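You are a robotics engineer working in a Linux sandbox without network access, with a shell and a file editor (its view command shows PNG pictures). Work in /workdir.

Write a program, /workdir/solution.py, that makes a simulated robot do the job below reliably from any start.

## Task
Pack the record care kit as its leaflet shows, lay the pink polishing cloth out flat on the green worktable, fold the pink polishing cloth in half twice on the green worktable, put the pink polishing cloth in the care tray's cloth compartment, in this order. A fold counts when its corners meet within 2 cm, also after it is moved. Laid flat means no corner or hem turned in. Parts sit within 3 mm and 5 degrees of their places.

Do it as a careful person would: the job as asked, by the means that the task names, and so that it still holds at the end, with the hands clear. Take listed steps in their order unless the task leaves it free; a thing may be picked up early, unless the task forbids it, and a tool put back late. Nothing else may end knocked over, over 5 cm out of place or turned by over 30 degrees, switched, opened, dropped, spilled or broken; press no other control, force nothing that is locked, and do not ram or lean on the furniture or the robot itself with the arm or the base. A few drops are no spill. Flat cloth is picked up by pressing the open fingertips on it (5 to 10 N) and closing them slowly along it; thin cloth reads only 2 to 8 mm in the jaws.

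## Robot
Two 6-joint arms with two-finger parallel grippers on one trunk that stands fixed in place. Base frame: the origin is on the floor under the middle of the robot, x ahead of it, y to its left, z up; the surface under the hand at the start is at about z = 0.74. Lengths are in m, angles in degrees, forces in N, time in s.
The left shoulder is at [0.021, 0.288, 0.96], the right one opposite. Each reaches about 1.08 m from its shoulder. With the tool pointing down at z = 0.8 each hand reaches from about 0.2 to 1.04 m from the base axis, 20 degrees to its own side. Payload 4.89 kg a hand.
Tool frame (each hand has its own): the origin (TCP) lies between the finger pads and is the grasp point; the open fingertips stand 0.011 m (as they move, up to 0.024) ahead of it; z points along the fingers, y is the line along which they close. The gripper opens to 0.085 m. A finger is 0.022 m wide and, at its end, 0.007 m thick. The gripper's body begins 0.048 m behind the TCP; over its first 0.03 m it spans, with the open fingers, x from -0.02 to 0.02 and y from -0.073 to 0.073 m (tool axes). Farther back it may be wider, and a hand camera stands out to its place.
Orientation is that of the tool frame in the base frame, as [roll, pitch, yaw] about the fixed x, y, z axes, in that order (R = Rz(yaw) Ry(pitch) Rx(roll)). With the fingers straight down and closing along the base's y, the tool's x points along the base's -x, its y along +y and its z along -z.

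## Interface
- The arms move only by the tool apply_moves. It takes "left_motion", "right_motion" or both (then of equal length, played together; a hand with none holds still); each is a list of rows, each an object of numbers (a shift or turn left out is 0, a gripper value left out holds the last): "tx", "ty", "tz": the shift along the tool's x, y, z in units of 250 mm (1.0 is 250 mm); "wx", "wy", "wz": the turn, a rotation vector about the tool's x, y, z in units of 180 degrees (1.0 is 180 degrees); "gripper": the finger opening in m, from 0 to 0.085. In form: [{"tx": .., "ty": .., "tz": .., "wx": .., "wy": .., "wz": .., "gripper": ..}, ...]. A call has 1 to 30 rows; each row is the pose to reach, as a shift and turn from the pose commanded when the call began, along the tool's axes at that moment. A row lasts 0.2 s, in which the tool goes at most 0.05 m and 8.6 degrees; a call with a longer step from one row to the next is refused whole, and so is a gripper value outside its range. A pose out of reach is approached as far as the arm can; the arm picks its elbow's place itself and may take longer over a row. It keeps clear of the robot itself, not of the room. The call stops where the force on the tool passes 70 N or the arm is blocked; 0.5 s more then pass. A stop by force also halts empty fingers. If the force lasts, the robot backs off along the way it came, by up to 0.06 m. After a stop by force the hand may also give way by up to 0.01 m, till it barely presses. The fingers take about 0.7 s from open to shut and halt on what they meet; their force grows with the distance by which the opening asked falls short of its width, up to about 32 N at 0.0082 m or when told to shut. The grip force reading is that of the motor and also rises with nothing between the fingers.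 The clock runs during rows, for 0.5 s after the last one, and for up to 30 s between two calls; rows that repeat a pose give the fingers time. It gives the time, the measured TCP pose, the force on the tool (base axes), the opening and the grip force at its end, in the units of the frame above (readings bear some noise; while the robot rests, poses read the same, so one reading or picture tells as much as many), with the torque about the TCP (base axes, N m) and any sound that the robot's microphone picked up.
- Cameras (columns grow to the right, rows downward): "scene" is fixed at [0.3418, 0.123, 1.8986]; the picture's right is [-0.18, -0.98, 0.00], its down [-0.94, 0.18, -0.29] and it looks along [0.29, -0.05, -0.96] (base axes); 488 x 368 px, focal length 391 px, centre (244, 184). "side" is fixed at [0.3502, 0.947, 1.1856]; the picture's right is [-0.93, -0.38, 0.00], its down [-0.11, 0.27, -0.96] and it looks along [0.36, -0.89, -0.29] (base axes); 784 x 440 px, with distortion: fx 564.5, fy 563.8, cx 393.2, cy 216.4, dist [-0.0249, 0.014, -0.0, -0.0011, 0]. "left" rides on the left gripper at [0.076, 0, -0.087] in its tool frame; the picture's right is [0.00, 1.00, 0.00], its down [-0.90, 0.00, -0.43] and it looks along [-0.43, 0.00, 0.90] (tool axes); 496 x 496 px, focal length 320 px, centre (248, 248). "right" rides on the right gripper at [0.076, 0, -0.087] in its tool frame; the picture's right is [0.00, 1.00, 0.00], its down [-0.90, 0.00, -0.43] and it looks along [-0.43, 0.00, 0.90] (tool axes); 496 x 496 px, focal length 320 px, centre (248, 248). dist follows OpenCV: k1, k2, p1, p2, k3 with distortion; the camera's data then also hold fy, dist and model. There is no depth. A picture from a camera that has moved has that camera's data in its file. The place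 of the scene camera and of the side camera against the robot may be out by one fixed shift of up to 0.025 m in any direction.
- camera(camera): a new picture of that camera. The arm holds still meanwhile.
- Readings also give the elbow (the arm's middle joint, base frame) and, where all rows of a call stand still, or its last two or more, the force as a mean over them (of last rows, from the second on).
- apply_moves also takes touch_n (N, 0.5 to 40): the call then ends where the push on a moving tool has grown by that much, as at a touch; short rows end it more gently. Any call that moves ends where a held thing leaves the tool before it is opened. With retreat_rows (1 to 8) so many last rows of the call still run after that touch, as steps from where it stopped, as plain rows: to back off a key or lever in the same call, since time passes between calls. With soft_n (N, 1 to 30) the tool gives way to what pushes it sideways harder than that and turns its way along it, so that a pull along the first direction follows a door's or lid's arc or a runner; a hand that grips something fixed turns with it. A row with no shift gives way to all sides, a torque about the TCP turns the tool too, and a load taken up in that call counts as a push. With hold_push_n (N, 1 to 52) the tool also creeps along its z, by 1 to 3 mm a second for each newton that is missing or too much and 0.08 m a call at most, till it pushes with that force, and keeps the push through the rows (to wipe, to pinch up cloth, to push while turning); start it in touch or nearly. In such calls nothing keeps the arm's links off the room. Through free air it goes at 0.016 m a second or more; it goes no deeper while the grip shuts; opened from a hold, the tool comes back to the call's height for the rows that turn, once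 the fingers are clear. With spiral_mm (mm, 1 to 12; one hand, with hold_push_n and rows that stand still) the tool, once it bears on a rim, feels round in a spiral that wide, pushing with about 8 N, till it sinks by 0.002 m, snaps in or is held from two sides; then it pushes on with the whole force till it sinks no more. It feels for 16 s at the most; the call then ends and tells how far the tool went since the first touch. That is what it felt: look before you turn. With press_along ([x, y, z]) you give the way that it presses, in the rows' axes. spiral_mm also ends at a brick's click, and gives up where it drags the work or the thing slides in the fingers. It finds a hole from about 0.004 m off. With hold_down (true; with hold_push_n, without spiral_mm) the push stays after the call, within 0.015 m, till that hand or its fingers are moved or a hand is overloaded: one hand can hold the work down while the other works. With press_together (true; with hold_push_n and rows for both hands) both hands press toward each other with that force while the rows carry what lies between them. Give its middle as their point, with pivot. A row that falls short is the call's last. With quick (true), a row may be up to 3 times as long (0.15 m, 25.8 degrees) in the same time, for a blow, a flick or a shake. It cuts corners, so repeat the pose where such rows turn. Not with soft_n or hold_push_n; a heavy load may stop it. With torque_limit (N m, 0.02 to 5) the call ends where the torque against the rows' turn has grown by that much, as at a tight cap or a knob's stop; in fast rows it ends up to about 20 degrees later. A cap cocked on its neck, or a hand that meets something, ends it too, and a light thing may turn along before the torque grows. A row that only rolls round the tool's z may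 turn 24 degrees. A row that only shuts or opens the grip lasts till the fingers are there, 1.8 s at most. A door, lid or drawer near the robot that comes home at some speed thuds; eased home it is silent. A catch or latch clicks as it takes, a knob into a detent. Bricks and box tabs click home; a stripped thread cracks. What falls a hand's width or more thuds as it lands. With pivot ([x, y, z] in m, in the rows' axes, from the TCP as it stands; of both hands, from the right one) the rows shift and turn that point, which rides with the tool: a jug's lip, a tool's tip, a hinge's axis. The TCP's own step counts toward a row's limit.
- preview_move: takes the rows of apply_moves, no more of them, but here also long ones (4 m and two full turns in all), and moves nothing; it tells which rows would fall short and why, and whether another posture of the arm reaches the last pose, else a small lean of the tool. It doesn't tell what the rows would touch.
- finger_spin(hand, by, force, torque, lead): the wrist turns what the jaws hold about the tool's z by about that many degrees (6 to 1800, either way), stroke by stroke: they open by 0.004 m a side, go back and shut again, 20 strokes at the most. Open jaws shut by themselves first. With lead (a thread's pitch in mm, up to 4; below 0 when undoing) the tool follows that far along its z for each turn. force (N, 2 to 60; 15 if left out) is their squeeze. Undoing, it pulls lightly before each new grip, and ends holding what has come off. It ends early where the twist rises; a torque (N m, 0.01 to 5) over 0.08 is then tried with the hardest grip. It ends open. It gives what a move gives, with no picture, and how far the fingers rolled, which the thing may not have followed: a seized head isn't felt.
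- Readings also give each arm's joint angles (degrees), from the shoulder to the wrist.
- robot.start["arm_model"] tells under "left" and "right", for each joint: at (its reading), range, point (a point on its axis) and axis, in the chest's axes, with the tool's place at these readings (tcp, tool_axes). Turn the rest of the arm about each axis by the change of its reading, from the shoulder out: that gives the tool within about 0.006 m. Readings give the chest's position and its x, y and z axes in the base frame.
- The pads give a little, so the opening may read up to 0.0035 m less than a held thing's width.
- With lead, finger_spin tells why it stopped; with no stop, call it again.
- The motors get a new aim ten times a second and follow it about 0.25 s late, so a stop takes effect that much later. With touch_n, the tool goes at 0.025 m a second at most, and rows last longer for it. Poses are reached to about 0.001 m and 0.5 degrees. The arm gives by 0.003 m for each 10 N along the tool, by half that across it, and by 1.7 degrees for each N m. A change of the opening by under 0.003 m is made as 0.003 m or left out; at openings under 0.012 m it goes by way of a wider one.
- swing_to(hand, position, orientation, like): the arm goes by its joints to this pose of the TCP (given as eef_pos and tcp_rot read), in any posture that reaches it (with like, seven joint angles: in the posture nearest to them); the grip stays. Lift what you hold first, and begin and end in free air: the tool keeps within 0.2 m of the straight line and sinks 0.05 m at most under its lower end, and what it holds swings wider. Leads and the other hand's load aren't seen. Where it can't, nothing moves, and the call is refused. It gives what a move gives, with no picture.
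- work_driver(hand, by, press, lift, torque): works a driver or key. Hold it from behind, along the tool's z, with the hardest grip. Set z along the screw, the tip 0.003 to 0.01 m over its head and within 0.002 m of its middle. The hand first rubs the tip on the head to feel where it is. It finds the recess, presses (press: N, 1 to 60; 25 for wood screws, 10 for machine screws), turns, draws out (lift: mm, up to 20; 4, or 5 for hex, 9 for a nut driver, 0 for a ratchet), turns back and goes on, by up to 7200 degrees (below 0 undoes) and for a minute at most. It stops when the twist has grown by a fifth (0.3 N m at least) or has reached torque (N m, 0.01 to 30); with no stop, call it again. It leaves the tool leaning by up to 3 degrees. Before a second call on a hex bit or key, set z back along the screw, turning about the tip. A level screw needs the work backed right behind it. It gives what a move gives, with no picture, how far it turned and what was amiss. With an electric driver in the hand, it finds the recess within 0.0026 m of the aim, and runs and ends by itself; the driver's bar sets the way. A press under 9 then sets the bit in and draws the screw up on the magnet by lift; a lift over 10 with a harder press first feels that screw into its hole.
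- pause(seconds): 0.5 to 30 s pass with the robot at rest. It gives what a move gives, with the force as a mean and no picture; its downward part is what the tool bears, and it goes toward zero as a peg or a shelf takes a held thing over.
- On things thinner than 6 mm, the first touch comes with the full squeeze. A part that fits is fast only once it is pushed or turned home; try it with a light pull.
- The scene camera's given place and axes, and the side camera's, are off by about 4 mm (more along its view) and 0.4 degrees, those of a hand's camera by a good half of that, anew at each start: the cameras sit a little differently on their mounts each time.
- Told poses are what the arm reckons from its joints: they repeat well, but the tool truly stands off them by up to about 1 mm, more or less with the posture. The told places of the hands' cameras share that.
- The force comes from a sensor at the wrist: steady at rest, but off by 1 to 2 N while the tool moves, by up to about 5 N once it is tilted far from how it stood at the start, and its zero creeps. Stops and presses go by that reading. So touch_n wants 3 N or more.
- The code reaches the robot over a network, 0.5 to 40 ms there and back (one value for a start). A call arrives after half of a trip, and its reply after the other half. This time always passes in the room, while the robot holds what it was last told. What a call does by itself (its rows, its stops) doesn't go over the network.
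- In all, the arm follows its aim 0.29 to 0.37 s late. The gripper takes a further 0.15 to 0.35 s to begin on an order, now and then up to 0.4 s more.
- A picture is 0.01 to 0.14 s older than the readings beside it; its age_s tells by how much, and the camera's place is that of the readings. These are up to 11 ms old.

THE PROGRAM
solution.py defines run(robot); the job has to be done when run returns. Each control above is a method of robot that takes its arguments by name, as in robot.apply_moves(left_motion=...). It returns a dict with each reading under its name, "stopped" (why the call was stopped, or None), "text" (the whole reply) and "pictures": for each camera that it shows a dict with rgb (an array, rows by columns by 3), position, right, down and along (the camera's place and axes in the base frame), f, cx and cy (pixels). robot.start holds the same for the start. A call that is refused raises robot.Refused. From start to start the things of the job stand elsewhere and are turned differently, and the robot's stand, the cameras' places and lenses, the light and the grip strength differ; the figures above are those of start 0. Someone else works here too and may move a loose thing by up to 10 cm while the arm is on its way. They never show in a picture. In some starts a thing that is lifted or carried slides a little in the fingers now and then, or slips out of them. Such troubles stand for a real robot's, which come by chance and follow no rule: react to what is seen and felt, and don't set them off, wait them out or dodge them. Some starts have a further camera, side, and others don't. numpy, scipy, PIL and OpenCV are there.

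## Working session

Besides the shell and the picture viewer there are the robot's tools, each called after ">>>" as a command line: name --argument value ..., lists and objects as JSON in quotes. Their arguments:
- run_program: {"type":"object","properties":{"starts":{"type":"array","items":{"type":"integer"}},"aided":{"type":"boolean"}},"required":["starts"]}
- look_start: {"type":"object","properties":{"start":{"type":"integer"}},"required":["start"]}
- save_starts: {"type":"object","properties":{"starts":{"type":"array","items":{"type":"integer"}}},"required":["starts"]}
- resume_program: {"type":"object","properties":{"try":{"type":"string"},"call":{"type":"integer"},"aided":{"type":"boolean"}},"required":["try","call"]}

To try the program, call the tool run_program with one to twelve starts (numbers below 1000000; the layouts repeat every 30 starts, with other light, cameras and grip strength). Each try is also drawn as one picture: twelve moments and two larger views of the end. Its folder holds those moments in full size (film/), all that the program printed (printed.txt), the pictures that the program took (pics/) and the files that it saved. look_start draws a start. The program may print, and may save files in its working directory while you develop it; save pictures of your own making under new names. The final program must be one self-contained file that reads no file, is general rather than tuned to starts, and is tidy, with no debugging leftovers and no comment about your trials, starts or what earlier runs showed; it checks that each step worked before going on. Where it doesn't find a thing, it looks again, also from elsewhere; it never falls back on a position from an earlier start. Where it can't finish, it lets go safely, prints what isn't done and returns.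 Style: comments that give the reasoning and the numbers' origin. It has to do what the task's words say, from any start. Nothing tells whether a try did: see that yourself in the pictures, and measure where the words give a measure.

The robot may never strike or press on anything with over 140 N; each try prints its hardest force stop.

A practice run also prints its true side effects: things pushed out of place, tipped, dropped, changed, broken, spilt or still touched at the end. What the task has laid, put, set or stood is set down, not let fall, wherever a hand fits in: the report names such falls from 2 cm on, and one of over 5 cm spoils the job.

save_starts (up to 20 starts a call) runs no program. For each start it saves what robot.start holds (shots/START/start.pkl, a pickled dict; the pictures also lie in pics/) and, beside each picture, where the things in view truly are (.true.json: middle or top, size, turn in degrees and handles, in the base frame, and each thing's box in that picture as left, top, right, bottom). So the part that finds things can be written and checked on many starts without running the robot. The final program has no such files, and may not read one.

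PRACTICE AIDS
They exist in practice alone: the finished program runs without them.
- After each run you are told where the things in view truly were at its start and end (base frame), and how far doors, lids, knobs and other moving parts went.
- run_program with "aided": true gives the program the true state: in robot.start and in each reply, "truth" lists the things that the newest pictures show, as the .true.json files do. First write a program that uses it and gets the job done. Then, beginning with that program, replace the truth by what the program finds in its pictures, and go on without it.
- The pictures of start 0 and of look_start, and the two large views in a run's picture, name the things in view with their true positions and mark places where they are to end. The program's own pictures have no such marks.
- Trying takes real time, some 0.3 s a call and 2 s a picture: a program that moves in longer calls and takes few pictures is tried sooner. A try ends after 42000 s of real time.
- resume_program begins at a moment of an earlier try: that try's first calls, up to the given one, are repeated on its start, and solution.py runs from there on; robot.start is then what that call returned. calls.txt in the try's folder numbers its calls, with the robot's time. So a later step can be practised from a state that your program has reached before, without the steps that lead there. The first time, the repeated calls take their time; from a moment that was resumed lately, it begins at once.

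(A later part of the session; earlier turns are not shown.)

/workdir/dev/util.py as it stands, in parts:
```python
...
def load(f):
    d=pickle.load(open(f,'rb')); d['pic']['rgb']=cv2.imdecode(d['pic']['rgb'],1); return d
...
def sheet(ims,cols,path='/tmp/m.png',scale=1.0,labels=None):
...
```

```bash
cd /workdir; cat src/20_view.py src/50_bench.py; cat dev/c0.py dev/k0.py dev/k1.py dev/build.sh dev/R.sh
```

```text
# ------------------------------------------------------------------------------------------------
# Pictures
# ------------------------------------------------------------------------------------------------

GAMMA = 2.2
TABLE_Z = 0.740
BOARD_Z = 0.749                     # the work board under the tray is 9 mm thick
CAMERA_IN_TOOL = pose([0.076, 0.0, -0.087],
                      np.column_stack([[0, 1, 0], unit([-0.903, 0, -0.43]), unit([-0.43, 0, 0.903])]))


def hand_blocks(opening):
    """The gripper as convex blocks in its tool frame, each given by its eight corners.

    Pad and body sizes are those of the data sheet; the links between them thicken outward.
    """
    half, tip = opening / 2, fingertip(opening)
    knuckle = max(half + 0.031, 0.064)
    stations = [(tip, 0.011, half, half + 0.007), (tip - 0.018, 0.011, half, half + 0.009),
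                (tip - 0.040, 0.015, half, half + 0.020), (-0.048, 0.020, 0.004, knuckle)]
    blocks = [[(x * width, side * y, z) for z, width, inner, outer in pair for x in (-1, 1) for y in (inner, outer)]
              for side in (-1, 1) for pair in zip(stations, stations[1:])]
    for xs, y, zs in (((-0.020, 0.020), knuckle, (-0.048, -0.078)), ((-0.040, 0.040), 0.060, (-0.078, -0.16))):
        blocks.append([(x, side * y, z) for z in zs for x in xs for side in (-1, 1)])
    return np.array(blocks)


class View:
    """A picture with its camera. `mount` corrects the told place of a hand camera."""

    def __init__(self, picture, mount=np.eye(4), opening=None):
        self.rgb = picture["rgb"].astype(np.float32)
        self.told = pose(picture["position"], np.column_stack([picture[k] for k in ("right", "down", "along")]))
        self.told[:3, :3] = Rotation.from_matrix(self.told[:3, :3]).as_matrix()
        self.frame = self.told @ mount
        self.focal = picture["f"]
        self.centre = np.array([picture["cx"], picture["cy"]]) - 0.5
        self.clear = np.ones(self.rgb.shape[:2], np.float32)
        if opening is not None:
            for block in hand_blocks(opening)[:-1]:
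                self.hide(apply(self.told @ inverse(CAMERA_IN_TOOL), block), margin=9)
        self.smooth = cv2.GaussianBlur(self.rgb, (0, 0), 1.0)
        self.light = cv2.GaussianBlur((self.rgb / 255) ** GAMMA, (0, 0), 0.8)
        self.code = ((self.smooth.astype(np.int32) >> 2) @ [4096, 64, 1]).astype(np.int32)

    def odds(self, name):
        return ODDS[self.code, COLOUR_NAMES.index(name)]

    def odds_at(self, pixels, colours):
        """The odds of these colours (by index) at these pixels; zero where the view is blocked."""
        column, row = np.moveaxis(np.clip(np.rint(pixels).astype(int), 0, len(self.code) - 1), -1, 0)
        return ODDS[self.code[row, column], colours] * self.sees(pixels)

    def grain(self):
        """Edge directions as doubled-angle vectors, of length 1 on a clear edge: sharp, and spread out."""
        across, down = (cv2.Sobel(self.smooth, -1, *order) / 8 for order in ((1, 0), (0, 1)))
        field = np.dstack([(across ** 2 - down ** 2).mean(2), (2 * across * down).mean(2)])
        strength = np.linalg.norm(field, axis=2, keepdims=True)
        field /= strength + 0.5 * cv2.GaussianBlur(strength, (0, 0), 3.0)[..., None] + 3.0 ** 2
        return field, cv2.GaussianBlur(field, (0, 0), 1.5)

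    @property
    def eye(self):
        return self.frame[:3, 3]

    def project(self, points, frame=None):
        frame = self.frame if frame is None else frame
        local = (np.asarray(points) - frame[:3, 3]) @ frame[:3, :3]
        return local[..., :2] / np.maximum(local[..., 2:], 1e-3) * self.focal + self.centre

    def on_plane(self, pixels, z):
        """Where the rays through these pixels meet the level plane at height z."""
        flat = (np.asarray(pixels, float) - self.centre) / self.focal
        rays = np.concatenate([flat, np.ones_like(flat[..., :1])], -1) @ self.frame[:3, :3].T
        return self.eye + rays * ((z - self.eye[2]) / np.minimum(rays[..., 2:], -1e-3))

    def hide(self, points, margin=3):
        """Mark the outline of something convex as blocking the view."""
        hull = cv2.convexHull(np.clip(self.project(points), -5000, 5000).astype(np.int32))
        cv2.fillConvexPoly(self.clear, hull, 0.0)
        cv2.polylines(self.clear, [hull], True, 0.0, 2 * margin)

    @staticmethod
    def sample(image, pixels):
        """Bilinear values of an image at an array of pixels; zero outside it."""
        flat = np.asarray(pixels, np.float32).reshape(-1, 2)
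        padded = np.resize(flat, (len(flat) // 1024 + 1, 1024, 2)) if len(flat) else np.zeros((1, 1, 2), np.float32)
        values = cv2.remap(image, padded, None, cv2.INTER_LINEAR)
        return values.reshape(-1, *image.shape[2:])[:len(flat)].reshape(np.shape(pixels)[:-1] + image.shape[2:])

    def sees(self, pixels):
        return self.sample(self.clear, pixels) > 0.99

    def normals(self, points, tangents):
        """Pixels of points on edges, and the edges' normals in the picture."""
        pixels = self.project(points)
        along = unit(self.project(points + 1e-4 * tangents) - pixels)
        return pixels, along[:, ::-1] * [1, -1]

    def find_edges(self, pixels, normals, reach, strength):
        """Search along each normal for the nearest strong step.

        strength turns the colour steps (point, offset, rgb) into numbers. Returns the pixels found
        and a weight for each, from 0 (nothing there) to 1.
        """
        offsets = np.arange(-reach - 1, reach + 1.01, 0.5)
        line = pixels[:, None] + normals[:, None] * offsets[:, None]
        # The lens blurs light, not grey levels, so steps are found in linear light and then scaled back.
        light = self.sample(self.light, line)
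        steps = strength((light[:, 2:] - light[:, :-2]) * 255 / GAMMA
                         / (light.mean(1, keepdims=True) + 0.005) ** (1 - 1 / GAMMA))
        offsets = offsets[2:-2]
        before, middle, after = steps[:, :-2], steps[:, 1:-1], steps[:, 2:]
        peaks = np.where((middle >= before) & (middle > after), np.maximum(middle, 0), 0)
        best = np.argmax(np.sqrt(peaks) * np.exp(-0.5 * (offsets / (0.8 * reach)) ** 2), axis=1)
        a, b, c, height = (values[np.arange(len(best)), best] for values in (before, middle, after, peaks))
        found = offsets[best] + 0.25 * (a - c) / np.minimum(a - 2 * b + c, -1e-6) * (height > 0)
        weight = height ** 2 / (height ** 2 + 5.0 ** 2)     # grain makes steps of 1 or 2 grey levels
        return pixels + normals * found[:, None], weight * self.sees(line[:, 0]) * self.sees(line[:, -1])


def robust_step(residuals, size, weights, scale, stiffness=0.0):
    """The change of `size` numbers that best cancels residuals(change); those beyond `scale` count little."""
    base = residuals(np.zeros(size))
    slope = np.column_stack([(residuals(1e-5 * axis) - base) / 1e-5 for axis in np.eye(size)])
    change = np.zeros(size)
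    for _ in range(4):
        trust = weights / (1 + ((base + slope @ change) / scale) ** 2)
        change = -np.linalg.solve(slope.T @ (slope * trust[:, None]) + np.eye(size) * (stiffness + 1e-3),
                                  slope.T @ (trust * base))
    return change


class Plan:
    """A level grid on the table, for pictures straightened to a view from above."""

    def __init__(self, low, high, cell):
        self.low, self.cell = np.array(low, float), cell
        self.shape = tuple(np.ceil((np.array(high) - self.low) / cell).astype(int))
        self.points = self.place(np.moveaxis(np.indices(self.shape), 0, -1))

    def place(self, index):
        return self.low + np.asarray(index) * self.cell

    def index(self, points):
        return (np.asarray(points)[..., :2] - self.low) / self.cell

    def read(self, image, points):
        return View.sample(image.astype(np.float32), self.index(points)[..., ::-1])

    def straighten(self, view, image, z):
        """The image as it falls on the plane at height z, and where the view covers that plane."""
        pixels = view.project(np.dstack([self.points, np.full(self.shape, z)]))
        return view.sample(image, pixels), view.sees(pixels)


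# ------------------------------------------------------------------------------------------------
# What is known of the bench
# ------------------------------------------------------------------------------------------------

SAFE_Z = 0.89                       # the TCP's height at which shut fingers pass over the tall bottle
PARKED = {"left": tool([0.40, 0.60, 1.05]), "right": tool([0.42, -0.45, 1.05])}
TRAY_MET = 0.35                     # a true fit meets about 0.7 of the tray's borders, a false one under 0.2


def overlook(point, height, yaw=0.0, lean=12.0):
    """A tool pose whose camera is that high over the table and has the point clear of the fingers."""
    frame = tool(np.zeros(3), yaw, lean * toward(yaw))
    eye = np.array([*(np.asarray(point)[:2] - 0.03 * height * toward(yaw)), TABLE_Z + height])
    return shifted(frame, eye - apply(frame, CAMERA_IN_TOOL[:3, 3]))


@functools.lru_cache(maxsize=None)
def hand_points(opening):
    """Points over the gripper, its camera and the wrist, for clearance checks; the first 60 are on a fingertip."""
    weights = np.array([np.prod(np.where(list(itertools.product((0, 1), repeat=3)), mix, 1 - np.array(mix)), 1)
                        for mix in itertools.product((0, 0.33, 0.67, 1), (0, 0.25, 0.5, 0.75, 1), (0, 0.5, 1))])
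    camera = [(x, y, z) for z in (-0.072, -0.125) for x in (0.04, 0.10) for y in (-0.028, 0.028)]
    wrist = [(x, y, z) for z in (-0.16, -0.30) for x in (-0.06, 0.06) for y in (-0.06, 0.06)]
    return np.vstack([weights @ block for block in [*hand_blocks(opening), np.array(camera), np.array(wrist)]])


class Bench:
    """The tray and the parts as last seen, and the cameras that see them."""

    def __init__(self, robot):
        self.robot = robot
        self.arms = Arms(robot)
        self.mount = {hand: np.eye(4) for hand in HANDS}
        self.tray = None
        self.loose = {}             # part -> frame
        self.packed = []
        self.wide_views = []

    def look(self, hand):
        picture = self.robot.camera(camera=hand)["pictures"][hand]
        return View(picture, self.mount[hand], self.arms.gap(hand))

    def view_from(self, hand, frame):
        """Go there over the top of everything, and take a picture."""
        here = self.arms.aim[hand]
        way = [at_height(here, SAFE_Z)] if here[2, 3] < SAFE_Z - 0.005 else []
        self.arms.travel(**{hand: way + [frame]})
        return self.look(hand)

    def places(self):
        return {**self.loose, **{part: self.tray @ part.pocket for part in self.packed}}

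    def clearance(self, points, but=None):
        """The least distance of these points from the parts and the tray."""
        local = apply(inverse(self.tray), points)
        foam, cloth = (outside(size, local - [x, 0, 0]) for x, size in (FOAM_BAY, CLOTH_BAY))
        walls = np.maximum(outside(TRAY_SIZE, local), -np.minimum(foam, cloth))
        least = min(block_distance(across, local[:, 2] - top).min()
                    for across, top in ((walls, TRAY_TOP), (foam, FOAM_TOP), (cloth, POCKET_FLOOR)))
        for part, frame in self.places().items():
            near = points[dist(points, part.middle(frame)) < np.hypot(part.radius, part.height / 2) + 0.03]
            if part is not but and len(near):
                least = min(least, part.distance(apply(inverse(frame), near)).min())
        return least

    def without_parts(self, view, extra=()):
        """A copy of the view in which the known parts block the sight."""
        other = copy.copy(view)
        other.clear = view.clear.copy()
        for part, frame in [*self.places().items(), *extra]:
            other.hide(apply(frame, part.edge))
        return other

    def track_tray(self, views, held=()):
        """Bring the tray's place up to date, searching if it has been moved; False if it isn't to be seen."""
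        def fit_from(frame):
            self.tray = frame
            return refine_tray(frame, [self.without_parts(view, held) for view in views], self.packed)[::2]

        before = self.tray
        fits = [] if before is None else [fit_from(before)]
        if not fits or fits[0][1] < 1.5 * TRAY_MET:
            fits.append(fit_from(search_tray(views, self.packed, before)))
        frame, met = max(fits, key=lambda fit: fit[1])
        # In deep shade few borders are met; then it does if the search comes out at the old place.
        seen = met > TRAY_MET or (before is not None and dist(fits[1][0][:3, 3], before[:3, 3]) < 0.003)
        self.tray = frame if seen else before
        return seen

    def calibrate(self, hand, far_views):
        """A hand camera sits some millimetres off its told place, more than the pockets' 1 mm of play.

        Seen from three sides, the tray gives its own place and the camera's seat together.
        """
        for _ in range(3):
            middle = apply(self.tray, [FOAM_BAY[0], 0, 0])[:2]
            slack = self.arms.slack_yaw(hand, middle)
            views = [self.view_from(hand, tool([*(middle + 0.04 * toward(slack + yaw)), z], slack + yaw))
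                     for yaw, z in ((-100, 0.90), (5, 0.95), (110, 0.89))]
            frame, mount, met = refine_tray(self.tray, views + far_views, self.packed, mount=self.mount[hand])
            if min(refine_tray(frame, [view], self.packed, reaches=(2,))[2] for view in views) > TRAY_MET:
                self.tray, self.mount[hand] = frame, mount
                return
            # The views disagree, so the tray was moved meanwhile.
            for view in views + far_views:
                view.frame = view.told @ self.mount[hand]
            far_views = [self.view_from(hand, overlook(middle, 0.42))]
            self.track_tray(far_views)
        raise GiveUp("the tray could not be measured")

    def overview(self, round_number=0):
        """Views of the right half of the table from high up; each further round stands elsewhere."""
        offset = 0.07 * toward(137 * round_number) * (round_number > 0)
        middle = np.array([0.53, -0.20]) if self.tray is None else self.tray[:2, 3] - [0.08, 0]
        spots = [middle + offset + [0, y] for y in (-0.14, 0.03, 0.20, 0.37)[:3 + (round_number > 0)]]
        spots.sort(key=lambda spot: spot[1] * np.sign(middle[1] - self.arms.aim["right"][1, 3] + 1e-6))
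        self.wide_views = [self.view_from("right", overlook(spot, 0.42)) for spot in spots]
        return self.wide_views

    def take_stock(self):
        """Find the tray, calibrate the right camera on it and find the parts."""
        self.arms.travel(grip={hand: WIDE_OPEN for hand in HANDS}, left=PARKED["left"],
                         right=overlook([0.53, -0.34], 0.42))
        for round_number in range(4):
            views = self.overview(round_number)
            if self.track_tray(views):
                self.calibrate("right", views)
                self.loose = search_parts(KIT, views, self.tray, {})
                return
        raise GiveUp("the tray was not found")

    def recheck(self, views):
        """Drop what these views should show and don't, and look in them for what is missing."""
        for part, frame in list(self.loose.items()):
            shown = [view for view in views if view.sees(view.project(apply(frame, part.edge))).mean() > 0.8]
            if shown:
                score, frame = slide(part, [frame], shown, square_of_shifts(0.004, 0.001))[0]
                if likeness(part, frame, shown)[0] < DOUBTFUL:
                    del self.loose[part]
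        missing = [part for part in KIT if part not in self.places()]
        if missing:
            self.loose.update(search_parts(missing, views, self.tray, self.places()))

    def is_seated(self, part, views):
        """Whether the views show the part down in its pocket; one on the rim stands 10 mm higher."""
        home = self.tray @ part.pocket
        frame = refine(part.seated, home, views, (0, 1) if part.round else (0, 1, 5), (4, 3, 2))
        return (dist(frame[:3, 3], home[:3, 3]) < 0.0025 and turn_between(frame, home) < 4
                and likeness(part.seated, frame, views)[0] > DOUBTFUL)

    def hunt(self, part):
        """Search the table and the tray for a lost part, from new places each time."""
        for round_number in range(4):
            views = self.overview(round_number)
            self.track_tray(views)
            self.recheck(views)
            if part not in self.loose:
                self.loose.update(search_parts([part], views, self.tray, self.places(), on_tray=True))
            if part in self.loose:
                return
        raise GiveUp(f"the {part.name} was not found")


def truth(tag):
    t = TRUTH.get('pink polishing cloth')
    if not t: return np.zeros((4, 3))
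    C = np.array(t['own_corners']); d = lambda i, j: '%.0f' % (1000 * dist(C[i], C[j]))
    log('CLOTH', tag, *['%.0f,%.0f,%.0f' % tuple((c - [0, 0, TABLE_Z]) * 1000) for c in C], 'open', t['lies_open'], 'top %.0f' % (1000 * (t['top_z'] - TABLE_Z)), 'd', d(0, 1), d(1, 2), d(2, 3), d(3, 0), 'x', d(0, 2), d(1, 3)); LAST[:] = C; return C
LAST = np.zeros((4, 3))
def who(tip):
    d = dist(LAST[:, :2], tip); return '*%d' % d.argmin() if d.min() < 0.015 else '-'
_see = ClothHands.see
def see(self, *a, **k):
    o = _see(self, *a, **k); C = truth('see'); q = o.quad()
    log('  OUT sides', (dist(q, np.roll(q, -1, 0)) * 1000).round(), 'span', (1000 * o.spans()).round(), 'area %.3f' % (o.area / CLOTH_SIDE ** 2), 'FLAT' * bool(lies_flat(o)), o.real.all(), *['%.0f,%.0f:%.2f%s' % (*c.tip * 1000, c.chance, who(c.tip)) for c in sorted(o.corners(), key=lambda c: -c.chance)[:5]])
    return o
ClothHands.see = see
_lg = ClothHands.let_go
def lg(self, *hands, **kw):
    SPY[0].camera('scene'); truth('letgo'); _lg(self, *hands, **kw)
ClothHands.let_go = lg
_dr = ClothHands.drape
def dr(self, hands, *a, **kw):
    SPY[0].camera('side' if 'side' in SPY[0].start.get('pictures', {'side': 1}) else 'scene'); truth('hanging')
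    log('  GRIP', *['%s:%s/%.0f' % (h[0], dist(LAST, self.tip(h)).argmin(), 1000 * dist(LAST, self.tip(h)).min()) for h in hands], '%.0f' % (1000 * dist(*map(self.tip, HANDS))), a[0])
    return _dr(self, hands, *a, **kw)
ClothHands.drape = dr
_pi = ClothHands.close
def pi(self, hands, **k):
    g = {h: self.arms.gap(h) for h in hands}; _pi(self, hands, **k)
    if SPY[0].tag.startswith(('fold_twice', 'stow')): SPY[0].camera(list(hands)[0]); truth('taken')
    log('  PINCH', *['%s %.0f,%.0f g%.0f lean%.0f -> %.1f;' % (h[0], *self.tip(h)[:2] * 1000, g[h] * 1000, np.hypot(*self.lean(h)), 1000 * self.arms.gap(h)) for h in hands])
ClothHands.close = pi
_su = ClothHands.survey
def su(self):
    _su(self); log('SPOT', self.spot, self.far_x, TRUTH.get('green worktable', {}).get('top'))
ClothHands.survey = su
trace(Flattener, 'smooth', 'spread', 'pull', 'draw', 'lay_flat', enter=True); trace(Folder, 'fold_once', 'fold_twice', 'stow', 'put_away', enter=True); trace(ClothHands, 'take', 'drape')

def prepare(robot):
    """Stock, the two parts left of the board, survey."""
    r = Spy(robot); SPY.append(r); bench = Bench(r)
    bench.take_stock(); _pickle.dump((bench.mount, bench.tray), open('mount.pkl', 'wb'))
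    if not _os.environ.get('NOPACK'):
        packer = Packer(bench)
        for part in [p for p in KIT if TN[p.name].startswith(('silver', 'blue'))]:
            for k in range(1, 5):
                if part not in bench.packed and (part not in bench.loose or part.middle(bench.loose[part])[1] > bench.tray[1, 3] + 0.12 or k > 1): packer.pack(part, k)
    f = Folder(bench); f.survey(); return r, f
def variant(n, salt=0):
    import zlib
    return zlib.crc32(repr((salt, SPY[0].start['pictures']['scene']['rgb'][::40, ::40].sum())).encode()) % n
def guarded(body):
    def run(robot):
        try: body(*prepare(robot)); log('DONE')
        except GiveUp as e: log('GIVEUP', e)
        except Exception:
            import traceback; log('CRASH', traceback.format_exc())
        SPY[0].camera('scene'); truth('end')
    return run
def cheat():
    """Corner chances and pairs from the truth."""
    def worth(self, c): return (1.0 if dist(LAST[:, :2], c.tip).min() < 0.009 else 0.3 if who(c.tip) != '-' else 0.05) * c.chance * 0.4 ** sum(dist(c.tip, p) < 0.04 for p in self.tried)
    Flattener.worth = worth
    old = Flattener.pairs
    def pairs(self, cloth, corners):
        odd = lambda a, b: (dist(LAST[:, :2], a.tip).argmin() - dist(LAST[:, :2], b.tip).argmin()) % 2
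        return sorted([(w * (1 if odd(a, b) else 0.05), a, b) for w, a, b in old(self, cloth, corners)], key=lambda e: -e[0])
    Flattener.pairs = pairs
LIMIT = [4800]
_see2 = ClothHands.see
def see2(self, *a, **k):
    if _time.time() - SPY[0].t0 > LIMIT[0] and SPY[0].tag.startswith('lay_flat'):
        _see2(self, *a, **k); raise GiveUp('dev time')
    return _see2(self, *a, **k)
ClothHands.see = see2
import random as _random
RNG = _random.Random()
ORDER = [0, 1, 2, 3]; AX = [AHEAD]
def look_truth():
    SPY[0].camera('scene'); return np.array(TRUTH['pink polishing cloth']['own_corners']) * 1000, 1000 * (TRUTH['pink polishing cloth']['top_z'] - TABLE_Z)
def side(): SPY[0].camera('side' if 'side' in SPY[0].start.get('pictures', {'side': 1}) else 'scene')
def f0(a): return ' '.join('%4.0f' % x for x in a)
def strip_order(u):
    S, top = look_truth(); far = np.argsort(-S[:, :2] @ u)
    # the upper layer is the one whose corners are higher on average
    a, b = far[:2]; na = [k for k in far[2:] if (k - a) % 2][0]; nb = [k for k in far[2:] if k != na][0]
    ORDER[:] = [a, b, nb, na] if S[a, 2] + S[na, 2] > S[b, 2] + S[nb, 2] else [b, a, na, nb]
    return S[ORDER], top
def rec_strip(tag, u):
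    S, top = strip_order(u); v = left_of(u)
    log('R', tag, 'far', f0([(S[1] - S[0])[:2] @ u, (S[1] - S[0])[:2] @ v]), 'near', f0([(S[2] - S[3])[:2] @ u, (S[2] - S[3])[:2] @ v]), 'z', f0(S[:, 2] - 740), 'top %.0f' % top, 'ord', ''.join(map(str, ORDER)))
    return S
def rec(tag, u=None, cloth=None):
    u = AX[0] if u is None else u
    F, top = look_truth(); F = F[ORDER]; D = F - F[0]
    err = max(dist(a, b) for a in F for b in F)
    log('R', tag, '| al', f0(D[1:, :2] @ u), 'lat', f0(D[1:, :2] @ left_of(u)), 'dz', f0(D[1:, 2]), 'top %.0f' % top, '| err %.0f' % err, '' if cloth is None else 'spans %s' % (1000 * cloth.spans()).round())
    return err
def flat_and_strip(f):
    for _ in range(2):
        cloth = f.lay_flat()
        f.fold_once(cloth); cloth = f.see((0.34, 0.42, 0.48), TABLE_Z + 0.002)
        if lies_folded(cloth, CLOTH_SIDE): return cloth
        log('R badstrip')
    raise GiveUp('no strip')
def iron(f, hand, points, yaw, force=12.0, opening=0.022):
    """Press the fingertips down at each point."""
    for k, point in enumerate(points):
        p = f.pinches(hand, yaw, [(point, opening)])
        if not p: log('R noiron'); return
        if k == 0: f.approach(**{hand: p[0]})
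        f.arms.move(**{hand: [at_height(f.arms.aim[hand], max(f.arms.aim[hand][2, 3], p[0].frame[2, 3] + 0.025)), shifted(p[0].frame, 0.025 * UP)]})
        f.arms.play({hand: [shifted(p[0].frame, h * UP) for h in (0.012, 0.004, 0.003 - GIVE * force, 0.003 - GIVE * force, 0.003 - GIVE * force, 0.003 - GIVE * force)]}, sprung=True)
        log('  IRON', f.arms.force(hand))
        f.arms.move(**{hand: shifted(p[0].frame, 0.025 * UP)})
LIMIT[0] = 900
cheat()
def marks_for(name, H):
    if name == 'old': return trailing(H, 0.125), {}
    if name == 'brisk':
        return [(H + 0.012, 0.07), (H - 0.02, 0.14), (0.06, 0.19), (0.035, 0.22), (0.015, 0.24), (0.006, 0.255)], dict(step=0.13, turn=20.0, settle=1, options={'quick': True})
    top = H - 0.02
    return [(H + 0.012, 0.03), (H - 0.005, 0.08)] + [(0.006 + (top - 0.006) * h, 0.12 + 0.125 * (1 - h ** 1.5)) for h in np.linspace(1, 0, 7)] + [(0.006, 0.255)], {}
def body(r, f):
    global EDGE_PINCHES, STOW_REACH, OVER_THE_RIM
    EDGE_PINCHES, STOW_REACH = ((0.006, 0.040), (0.012, 0.050)), 0.043
    OVER_THE_RIM = OVER_THE_RIM[:-1] + ((STOW_REACH, OVER_THE_RIM[-1][1]),)
    iron1, iron2, opening = RNG.random() < 0.5, RNG.random() < 0.6, RNG.choice([0.062, 0.070, 0.080])
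    log('R VAR', iron1, iron2, opening)
    cloth = flat_and_strip(f); SPY[0].tag = 'fold_twice'
    out = cloth.axis(LEFT); u = AX[0] = -left_of(out)
    rec_strip('strip', u)
    if iron1:
        fold = cloth.edge(-out) + 0.008 * out
        iron(f, 'right', [fold + s * u for s in (0.0, 0.05, 0.10, -0.05, -0.10)], bearing(out))
        cloth = f.see((0.34, 0.42), TABLE_Z + 0.002); rec_strip('ironed', u); out = cloth.axis(LEFT)
    S = strip_order(u)[0]
    heading, way = bearing(out), left_of(out)
    hems, fold = cloth.edge(out) - 0.006 * out - 0.002 * u, cloth.edge(-out) + 0.009 * out
    left = f.pinches('left', heading - 180, [(hems, opening)]); right = f.pinches('right', heading, [(fold, opening)], -5 * out)
    if not f.take({'firmly': True}, left=left, right=right): raise GiveUp('not taken')
    T = look_truth()[0][ORDER]; ln = lambda X: abs((X[:, :2] - 1000 * hems) @ u)
    log('R pinch', '%.1f %.1f' % (1000 * f.arms.gap('left'), 1000 * f.arms.gap('right')), 'len', f0(ln(S) - 128), 'gath', f0(ln(S) - ln(T)))
    H = 0.097
    tips = {h: f.tip(h)[:2] for h in HANDS}; mid = (tips['left'] + tips['right']) / 2
    yaws = {h: f.yaw(h) for h in HANDS}; splay = {h: out * (f.lean(h) @ out) for h in HANDS}
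    start = f.spot + 0.085 * way - 0.255 * way
    trials = [('old', 30), ('glide', 30), ('brisk', 30), ('glide', 48), ('glide', 10), ('brisk', 48)]
    RNG.shuffle(trials); trials.append(('glide', 40))
    for k, (name, lead) in enumerate(trials):
        def pose_at(h, c, z, l): return f.reaching(h, level(c + tips[h] - mid, TABLE_Z + z), yaws[h], splay[h] + l * way)
        here = (f.tip('left')[:2] + f.tip('right')[:2]) / 2
        f.arms.move(step=0.03, settle=3, **{h: [pose_at(h, here + (0.4 if k else 0.3) * (start - here), H + 0.03, 0.5 * lead), pose_at(h, start, H + 0.03, lead)] for h in HANDS})
        if k in (0, 6): side(); rec('hang')
        marks, pace = marks_for(name, H)
        ok = _dr(f, HANDS, way, marks, lead, **pace)
        rec('lay %s%d %s' % (name, lead, 'ok' if ok else 'LOST'))
        if not f.holds(*HANDS): break
    f.place = f.spot; f.let_go(*HANDS)
    cloth = f.see((0.34, 0.42), TABLE_Z + 0.004); rec('free', cloth=cloth)
    if iron2:
        near = cloth.axis(-AHEAD); edge = cloth.edge(near) - 0.009 * near
        iron(f, 'right', [edge + s * left_of(near) for s in (0.04, 0.0, -0.04)], wrap(bearing(near), 180))
        cloth = f.see((0.34, 0.42), TABLE_Z + 0.004); rec('ironed', cloth=cloth)
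    Folder.midway = lambda self, hand: None
    f.stow(cloth); cloth = f.see((0.30, 0.40), POCKET_FLOOR + 0.004); rec('stowed', LEFT, cloth)
run = guarded(body)
#!/bin/bash
cd /workdir; cat $(ls src/*.py | grep -v 90_run) dev/shim.py dev/trace.py "$@" > solution.py
#!/bin/bash
for r in /workdir/runs/$1*; do echo "== ${r##*/} $(grep -o 'real [0-9]*/[0-9]*' $r/log.txt | tail -1)"; grep -E '^R |GIVEUP|CRASH|Error' $r/log.txt | sed 's/^R / /; s/   */ /g' | grep -E "${2:-.}"; done
```

```bash
cd /workdir; cat dev/shim.py dev/trace.py; cat dev/tv.py dev/sv.py dev/util.py; ls runs | tail -14; ls runs/061_start421 | head -50
```

```text
# ---- development shim (not part of the final program)
import time as _time, pickle as _pickle, os as _os
np.set_printoptions(precision=4, suppress=True, linewidth=220)
_log = open('log.txt', 'w', buffering=1)
def log(*a): print(*a, file=_log)
TRUTH = {}
class Spy:
    """Wraps the robot: logs calls, keeps the truth, saves pictures with their data."""
    def __init__(s, robot):
        s._r = robot; s.Refused = robot.Refused; s.n = 0; s.t0 = _time.time(); s.tag = ''
        s.start = dict(robot.start); s.note(robot.start); s.last = s.start; s.calls = 0
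        if 'left_eef_pos' not in s.start:
            s.start.update(robot.pause(seconds=0.5))
        if 'arm_model' not in s.start:
            s.start['arm_model'] = {'left': {'point': [[0.06, 0.42, 0]]}, 'right': {'point': [[0.06, -0.42, 0]]}}
        s.meta = []
    def note(s, r):
        for t in r.get('truth', []) or []: TRUTH[t['name']] = t
    def camera(s, camera):
        r = s._r.camera(camera=camera); s.note(r); s.calls += 1
        p = r['pictures'][camera]; s.n += 1
        _pickle.dump(dict(pic={k: (cv2.imencode('.png', v)[1] if k == 'rgb' else v) for k, v in p.items()}, camera=camera, truth=r.get('truth'), all=dict(TRUTH), tag=s.tag,
                          last={k: v for k, v in s.last.items() if k not in ('pictures', 'truth', 'text')}), open('v%03d.pkl' % s.n, 'wb'))
        log(' [%d] pic v%03d' % (s.calls, s.n), camera, s.tag)
        return r
    def preview_move(s, **kw):
        r = s._r.preview_move(**kw); s.calls += 1
        if any('fall short' in k for k in r): log(' [%d] preview' % s.calls, r['text'].replace('\n', ' | ')[:300])
        return r
    def __getattr__(s, name):
        f = getattr(s._r, name)
        def call(**kw):
            t0 = _time.time(); r = f(**kw); s.last = r; s.calls += 1
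            hs = [h for h in HANDS if h + '_motion' in kw] or HANDS
            n = len(kw.get(hs[0] + '_motion', []))
            log(' [%d]' % s.calls, name[:5], n, {k: v for k, v in kw.items() if 'motion' not in k} or '', 'real %.0f/%.0f' % (_time.time() - t0, _time.time() - s.t0), 't', r.get('time'), r['stopped'] or '',
                *[(h[0], r[h + '_eef_pos'], r[h + '_tcp_rot'], r[h + '_ft_force'], r[h + '_finger_gap']) for h in hs],
                *[l for l in r['text'].split('\n') if not l.startswith(('time', 'left', 'right', 'chest', 'truth'))])
            return r
        return call

def _short(x):
    if isinstance(x, Part): return x.name
    if isinstance(x, np.ndarray): return ('T%s/%.0f' % (x[:3, 3].round(4), angle_between(x[:3, 2], UP))) if x.shape == (4, 4) else str(x.round(3)) if x.size < 9 else 'arr'
    if isinstance(x, (tuple, list)): return '(' + ','.join(map(_short, x[:6])) + ')'
    if isinstance(x, dict): return '{' + ','.join(_short(k) for k in x) + '}'
    if isinstance(x, (float, np.floating)): return '%.4g' % x
    if isinstance(x, (bool, np.bool_, int, str, type(None), np.integer)): return str(x)
    return '.'
SPY = []
def trace(owner, *names, enter=False):
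    for name in names:
        def wrap_(f, name=name):
            def g(*a, **k):
                args = ','.join(s for s in map(_short, a) if s != '.')
                if enter:
                    log('>', name, args)
                    if SPY: old, SPY[0].tag = SPY[0].tag, name + ':' + args[:24]
                r = f(*a, **k)
                if enter and SPY: SPY[0].tag = old
                log('<', name, args[:40] if enter else args[:120], '->', _short(r)); return r
            return g
        if owner is None: globals()[name] = wrap_(globals()[name])
        else: setattr(owner, name, wrap_(getattr(owner, name)))
TN = dict(zip([p.name for p in KIT], ['green bubble level', 'walnut record brush', 'purple stylus gel pot', 'black stylus scale', 'silver record weight', 'red stylus box', 'yellow stylus brush', 'orange cleaner bottle', 'blue cleaner bottle', 'brass spindle adapter']))
def report_parts():
    t = TRUTH.get('record care tray')
    if not t: return
    T = pose([*t['centre'][:2], 0], spin(UP, t['yaw'])); bad = []
    for p in KIT:
        q = TRUTH.get(TN[p.name])
        if q and (dist(p.middle(T @ p.pocket), q['centre']) > 0.003 or q['tilt'] > 4): bad.append((p.name, q['centre'], q['tilt']))
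    log('RESULT parts not seated:', bad)
"""tv.py cols RUN:n ... : straightened top views (x up, y left) with the true corners marked"""
import sys,os; from util import *
ims=[];lab=[]
for a in sys.argv[2:]:
    run,ns=a.split(':')
    for n in ns.split(','):
        d=load(f'/workdir/runs/{run}/v{int(n):03d}.pkl'); p=d['pic']; im=p['rgb']
        L=open(f'/workdir/runs/{run}/log.txt').read().split('\n'); i=[k for k,l in enumerate(L) if f'pic v{int(n):03d}' in l][0]
        l=next(l for l in L[i:] if l.startswith('CLOTH')); C=np.array([[float(x) for x in w.split(',')] for w in l.split()[2:6]])/1000
        r,g,b=np.moveaxis(im.astype(float)+10,-1,0); m=(r>1.3*g)&(b>.95*g)&(r>1.15*b); m=cv2.morphologyEx(m.astype('u1'),cv2.MORPH_OPEN,np.ones((9,9))); y,x=np.nonzero(m)
        ray=p['along']+(np.median(x)-p['cx'])/p['f']*np.array(p['right'])+(np.median(y)-p['cy'])/p['f']*np.array(p['down']); z0=.745+.015*(C[:,2].min()>.012); c=p['position']+ray*(z0-p['position'][2])/ray[2]
        S=float(os.environ.get('SPAN',.22)); u=(np.arange(390)-195)*S/390; P=np.dstack([c[0]-u[:,None]+0*u,c[1]-u[None]+0*u[:,None],np.full((390,390),z0)])-p['position']; z=P@p['along']
        o=cv2.remap(im,(p['cx']+p['f']*(P@p['right'])/z).astype('f4'),(p['cy']+p['f']*(P@p['down'])/z).astype('f4'),cv2.INTER_CUBIC); o=(255*np.clip((o/255.-.12)*1.45,0,1)).astype('u1').copy()
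        for k,q in enumerate(C):
            xy=(int(195-(q[1]-c[1])*390/S),int(195-(q[0]-c[0])*390/S)); cv2.circle(o,xy,2,[(255,255,0),(0,255,255),(0,0,255),(0,0,0)][k],-1)
        ims.append(o); lab.append(f'{run[4:]} v{n}')
sheet(ims,int(sys.argv[1]),labels=lab)
"""sv.py cols RUN:n,n@x,y,z ... : crops round a point, SPAN metres wide"""
import sys,os; from util import *
ims=[];lab=[]
for a in sys.argv[2:]:
    a,at=a.split('@'); run,ns=a.split(':')
    for n in ns.split(','):
        p=load(f'/workdir/runs/{run}/v{int(n):03d}.pkl')['pic']; im=p['rgb']
        P=np.array([float(x) for x in at.split(',')])-p['position']; z=P@p['along']; x=p['cx']+p['f']*(P@p['right'])/z; y=p['cy']+p['f']*(P@p['down'])/z
        s=390/(float(os.environ.get('SPAN',.24))*p['f']/z)
        im=cv2.warpAffine(im,np.array([[s,0,195-s*x],[0,s,195-s*y]]),(390,390),flags=cv2.INTER_CUBIC)
        ims.append((255*(im/255.)**0.8).astype('u1')); lab.append(f'{run[4:]} v{n}')
sheet(ims,int(sys.argv[1]),labels=lab)
import pickle,glob,sys,numpy as np,cv2
def load(f):
    d=pickle.load(open(f,'rb')); d['pic']['rgb']=cv2.imdecode(d['pic']['rgb'],1); return d
def views(run): return [load(f) for f in sorted(glob.glob(f'/workdir/runs/{run}/v*.pkl'))]
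def sheet(ims,cols,path='/tmp/m.png',scale=1.0,labels=None):
    h=max(i.shape[0] for i in ims); w=max(i.shape[1] for i in ims); rows=-(-len(ims)//cols)
    out=np.zeros((rows*h,cols*w,3),'u1')
    for k,i in enumerate(ims):
        i=np.ascontiguousarray(i if i.ndim==3 else np.dstack([i]*3)).astype('u1').copy()
        if labels: cv2.putText(i,str(labels[k]),(3,13),0,.45,(255,255,0),1)
        out[k//cols*h:k//cols*h+i.shape[0],k%cols*w:k%cols*w+i.shape[1]]=i
    if scale!=1: out=cv2.resize(out,None,fx=scale,fy=scale,interpolation=cv2.INTER_AREA if scale<1 else cv2.INTER_CUBIC)
    cv2.imwrite(path,out[...,::-1])
060_start94
060_start96
061_start110
061_start123
061_start124
061_start126
061_start140
061_start351
061_start421
061_start451
061_start883
061_start913
061_start94
061_start96
calls.txt
film
film.png
log.txt
mount.pkl
pics
printed.txt
solution.py
v001.pkl
v002.pkl
v003.pkl
v004.pkl
v005.pkl
v006.pkl
v007.pkl
v008.pkl
v009.pkl
v010.pkl
v011.pkl
v012.pkl
v013.pkl
v014.pkl
v015.pkl
v016.pkl
v017.pkl
v018.pkl
v019.pkl
v020.pkl
v021.pkl
v022.pkl
v023.pkl
v024.pkl
v025.pkl
v026.pkl
v027.pkl
v028.pkl
v029.pkl
v030.pkl
v031.pkl
v032.pkl
v033.pkl
v034.pkl
v035.pkl
v036.pkl
v037.pkl
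v038.pkl
v039.pkl
v040.pkl
v041.pkl
v042.pkl
```

```bash
cd /workdir; for s in 421 883 94 96 110 123; do grep -n -B6 '^SPOT' runs/061_start$s/log.txt | grep -E 'pic|SPOT' | tail -2; done
```

```text
48- [50] pic v017 left 
49:SPOT [0.58  0.205] 0.9949999999999999 [0.72, -0.18, 0.74]
48- [50] pic v017 left 
49:SPOT [0.58  0.145] 0.9449999999999998 [0.67, -0.23, 0.74]
48- [50] pic v017 left 
49:SPOT [0.58 0.3 ] 0.8800000000000001 [0.62, -0.08, 0.74]
55- [57] pic v020 left 
56:SPOT [0.58 0.2 ] 0.8200000000000001 [0.57, -0.18, 0.74]
48- [50] pic v017 left 
49:SPOT [0.58 0.25] 0.98 [0.72, -0.13, 0.74]
```

```bash
cd /workdir/dev; python - <<'E'
from util import *
ims=[];lab=[]
for s,n in ((421,17),(883,17),(94,17),(96,20),(123,17),(140,17)):
    try: d=load(f'/workdir/runs/061_start{s}/v{n:03d}.pkl')
    except Exception as e: continue
    p=d['pic']; im=p['rgb'].copy(); t=d['all']['green worktable']['top']
    for x in np.linspace(t[0]-.2,t[0]+.2,5):
        P=np.array([x,t[1]+.69,.74])-p['position']; z=P@p['along']; cv2.circle(im,(int(p['cx']+p['f']*(P@p['right'])/z),int(p['cy']+p['f']*(P@p['down'])/z)),2,(255,0,0),-1)
    ims.append(im); lab.append(f'{s} {d["camera"]}')
sheet(ims,3,labels=lab,scale=.8)
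E
```

```text
(no output)
```

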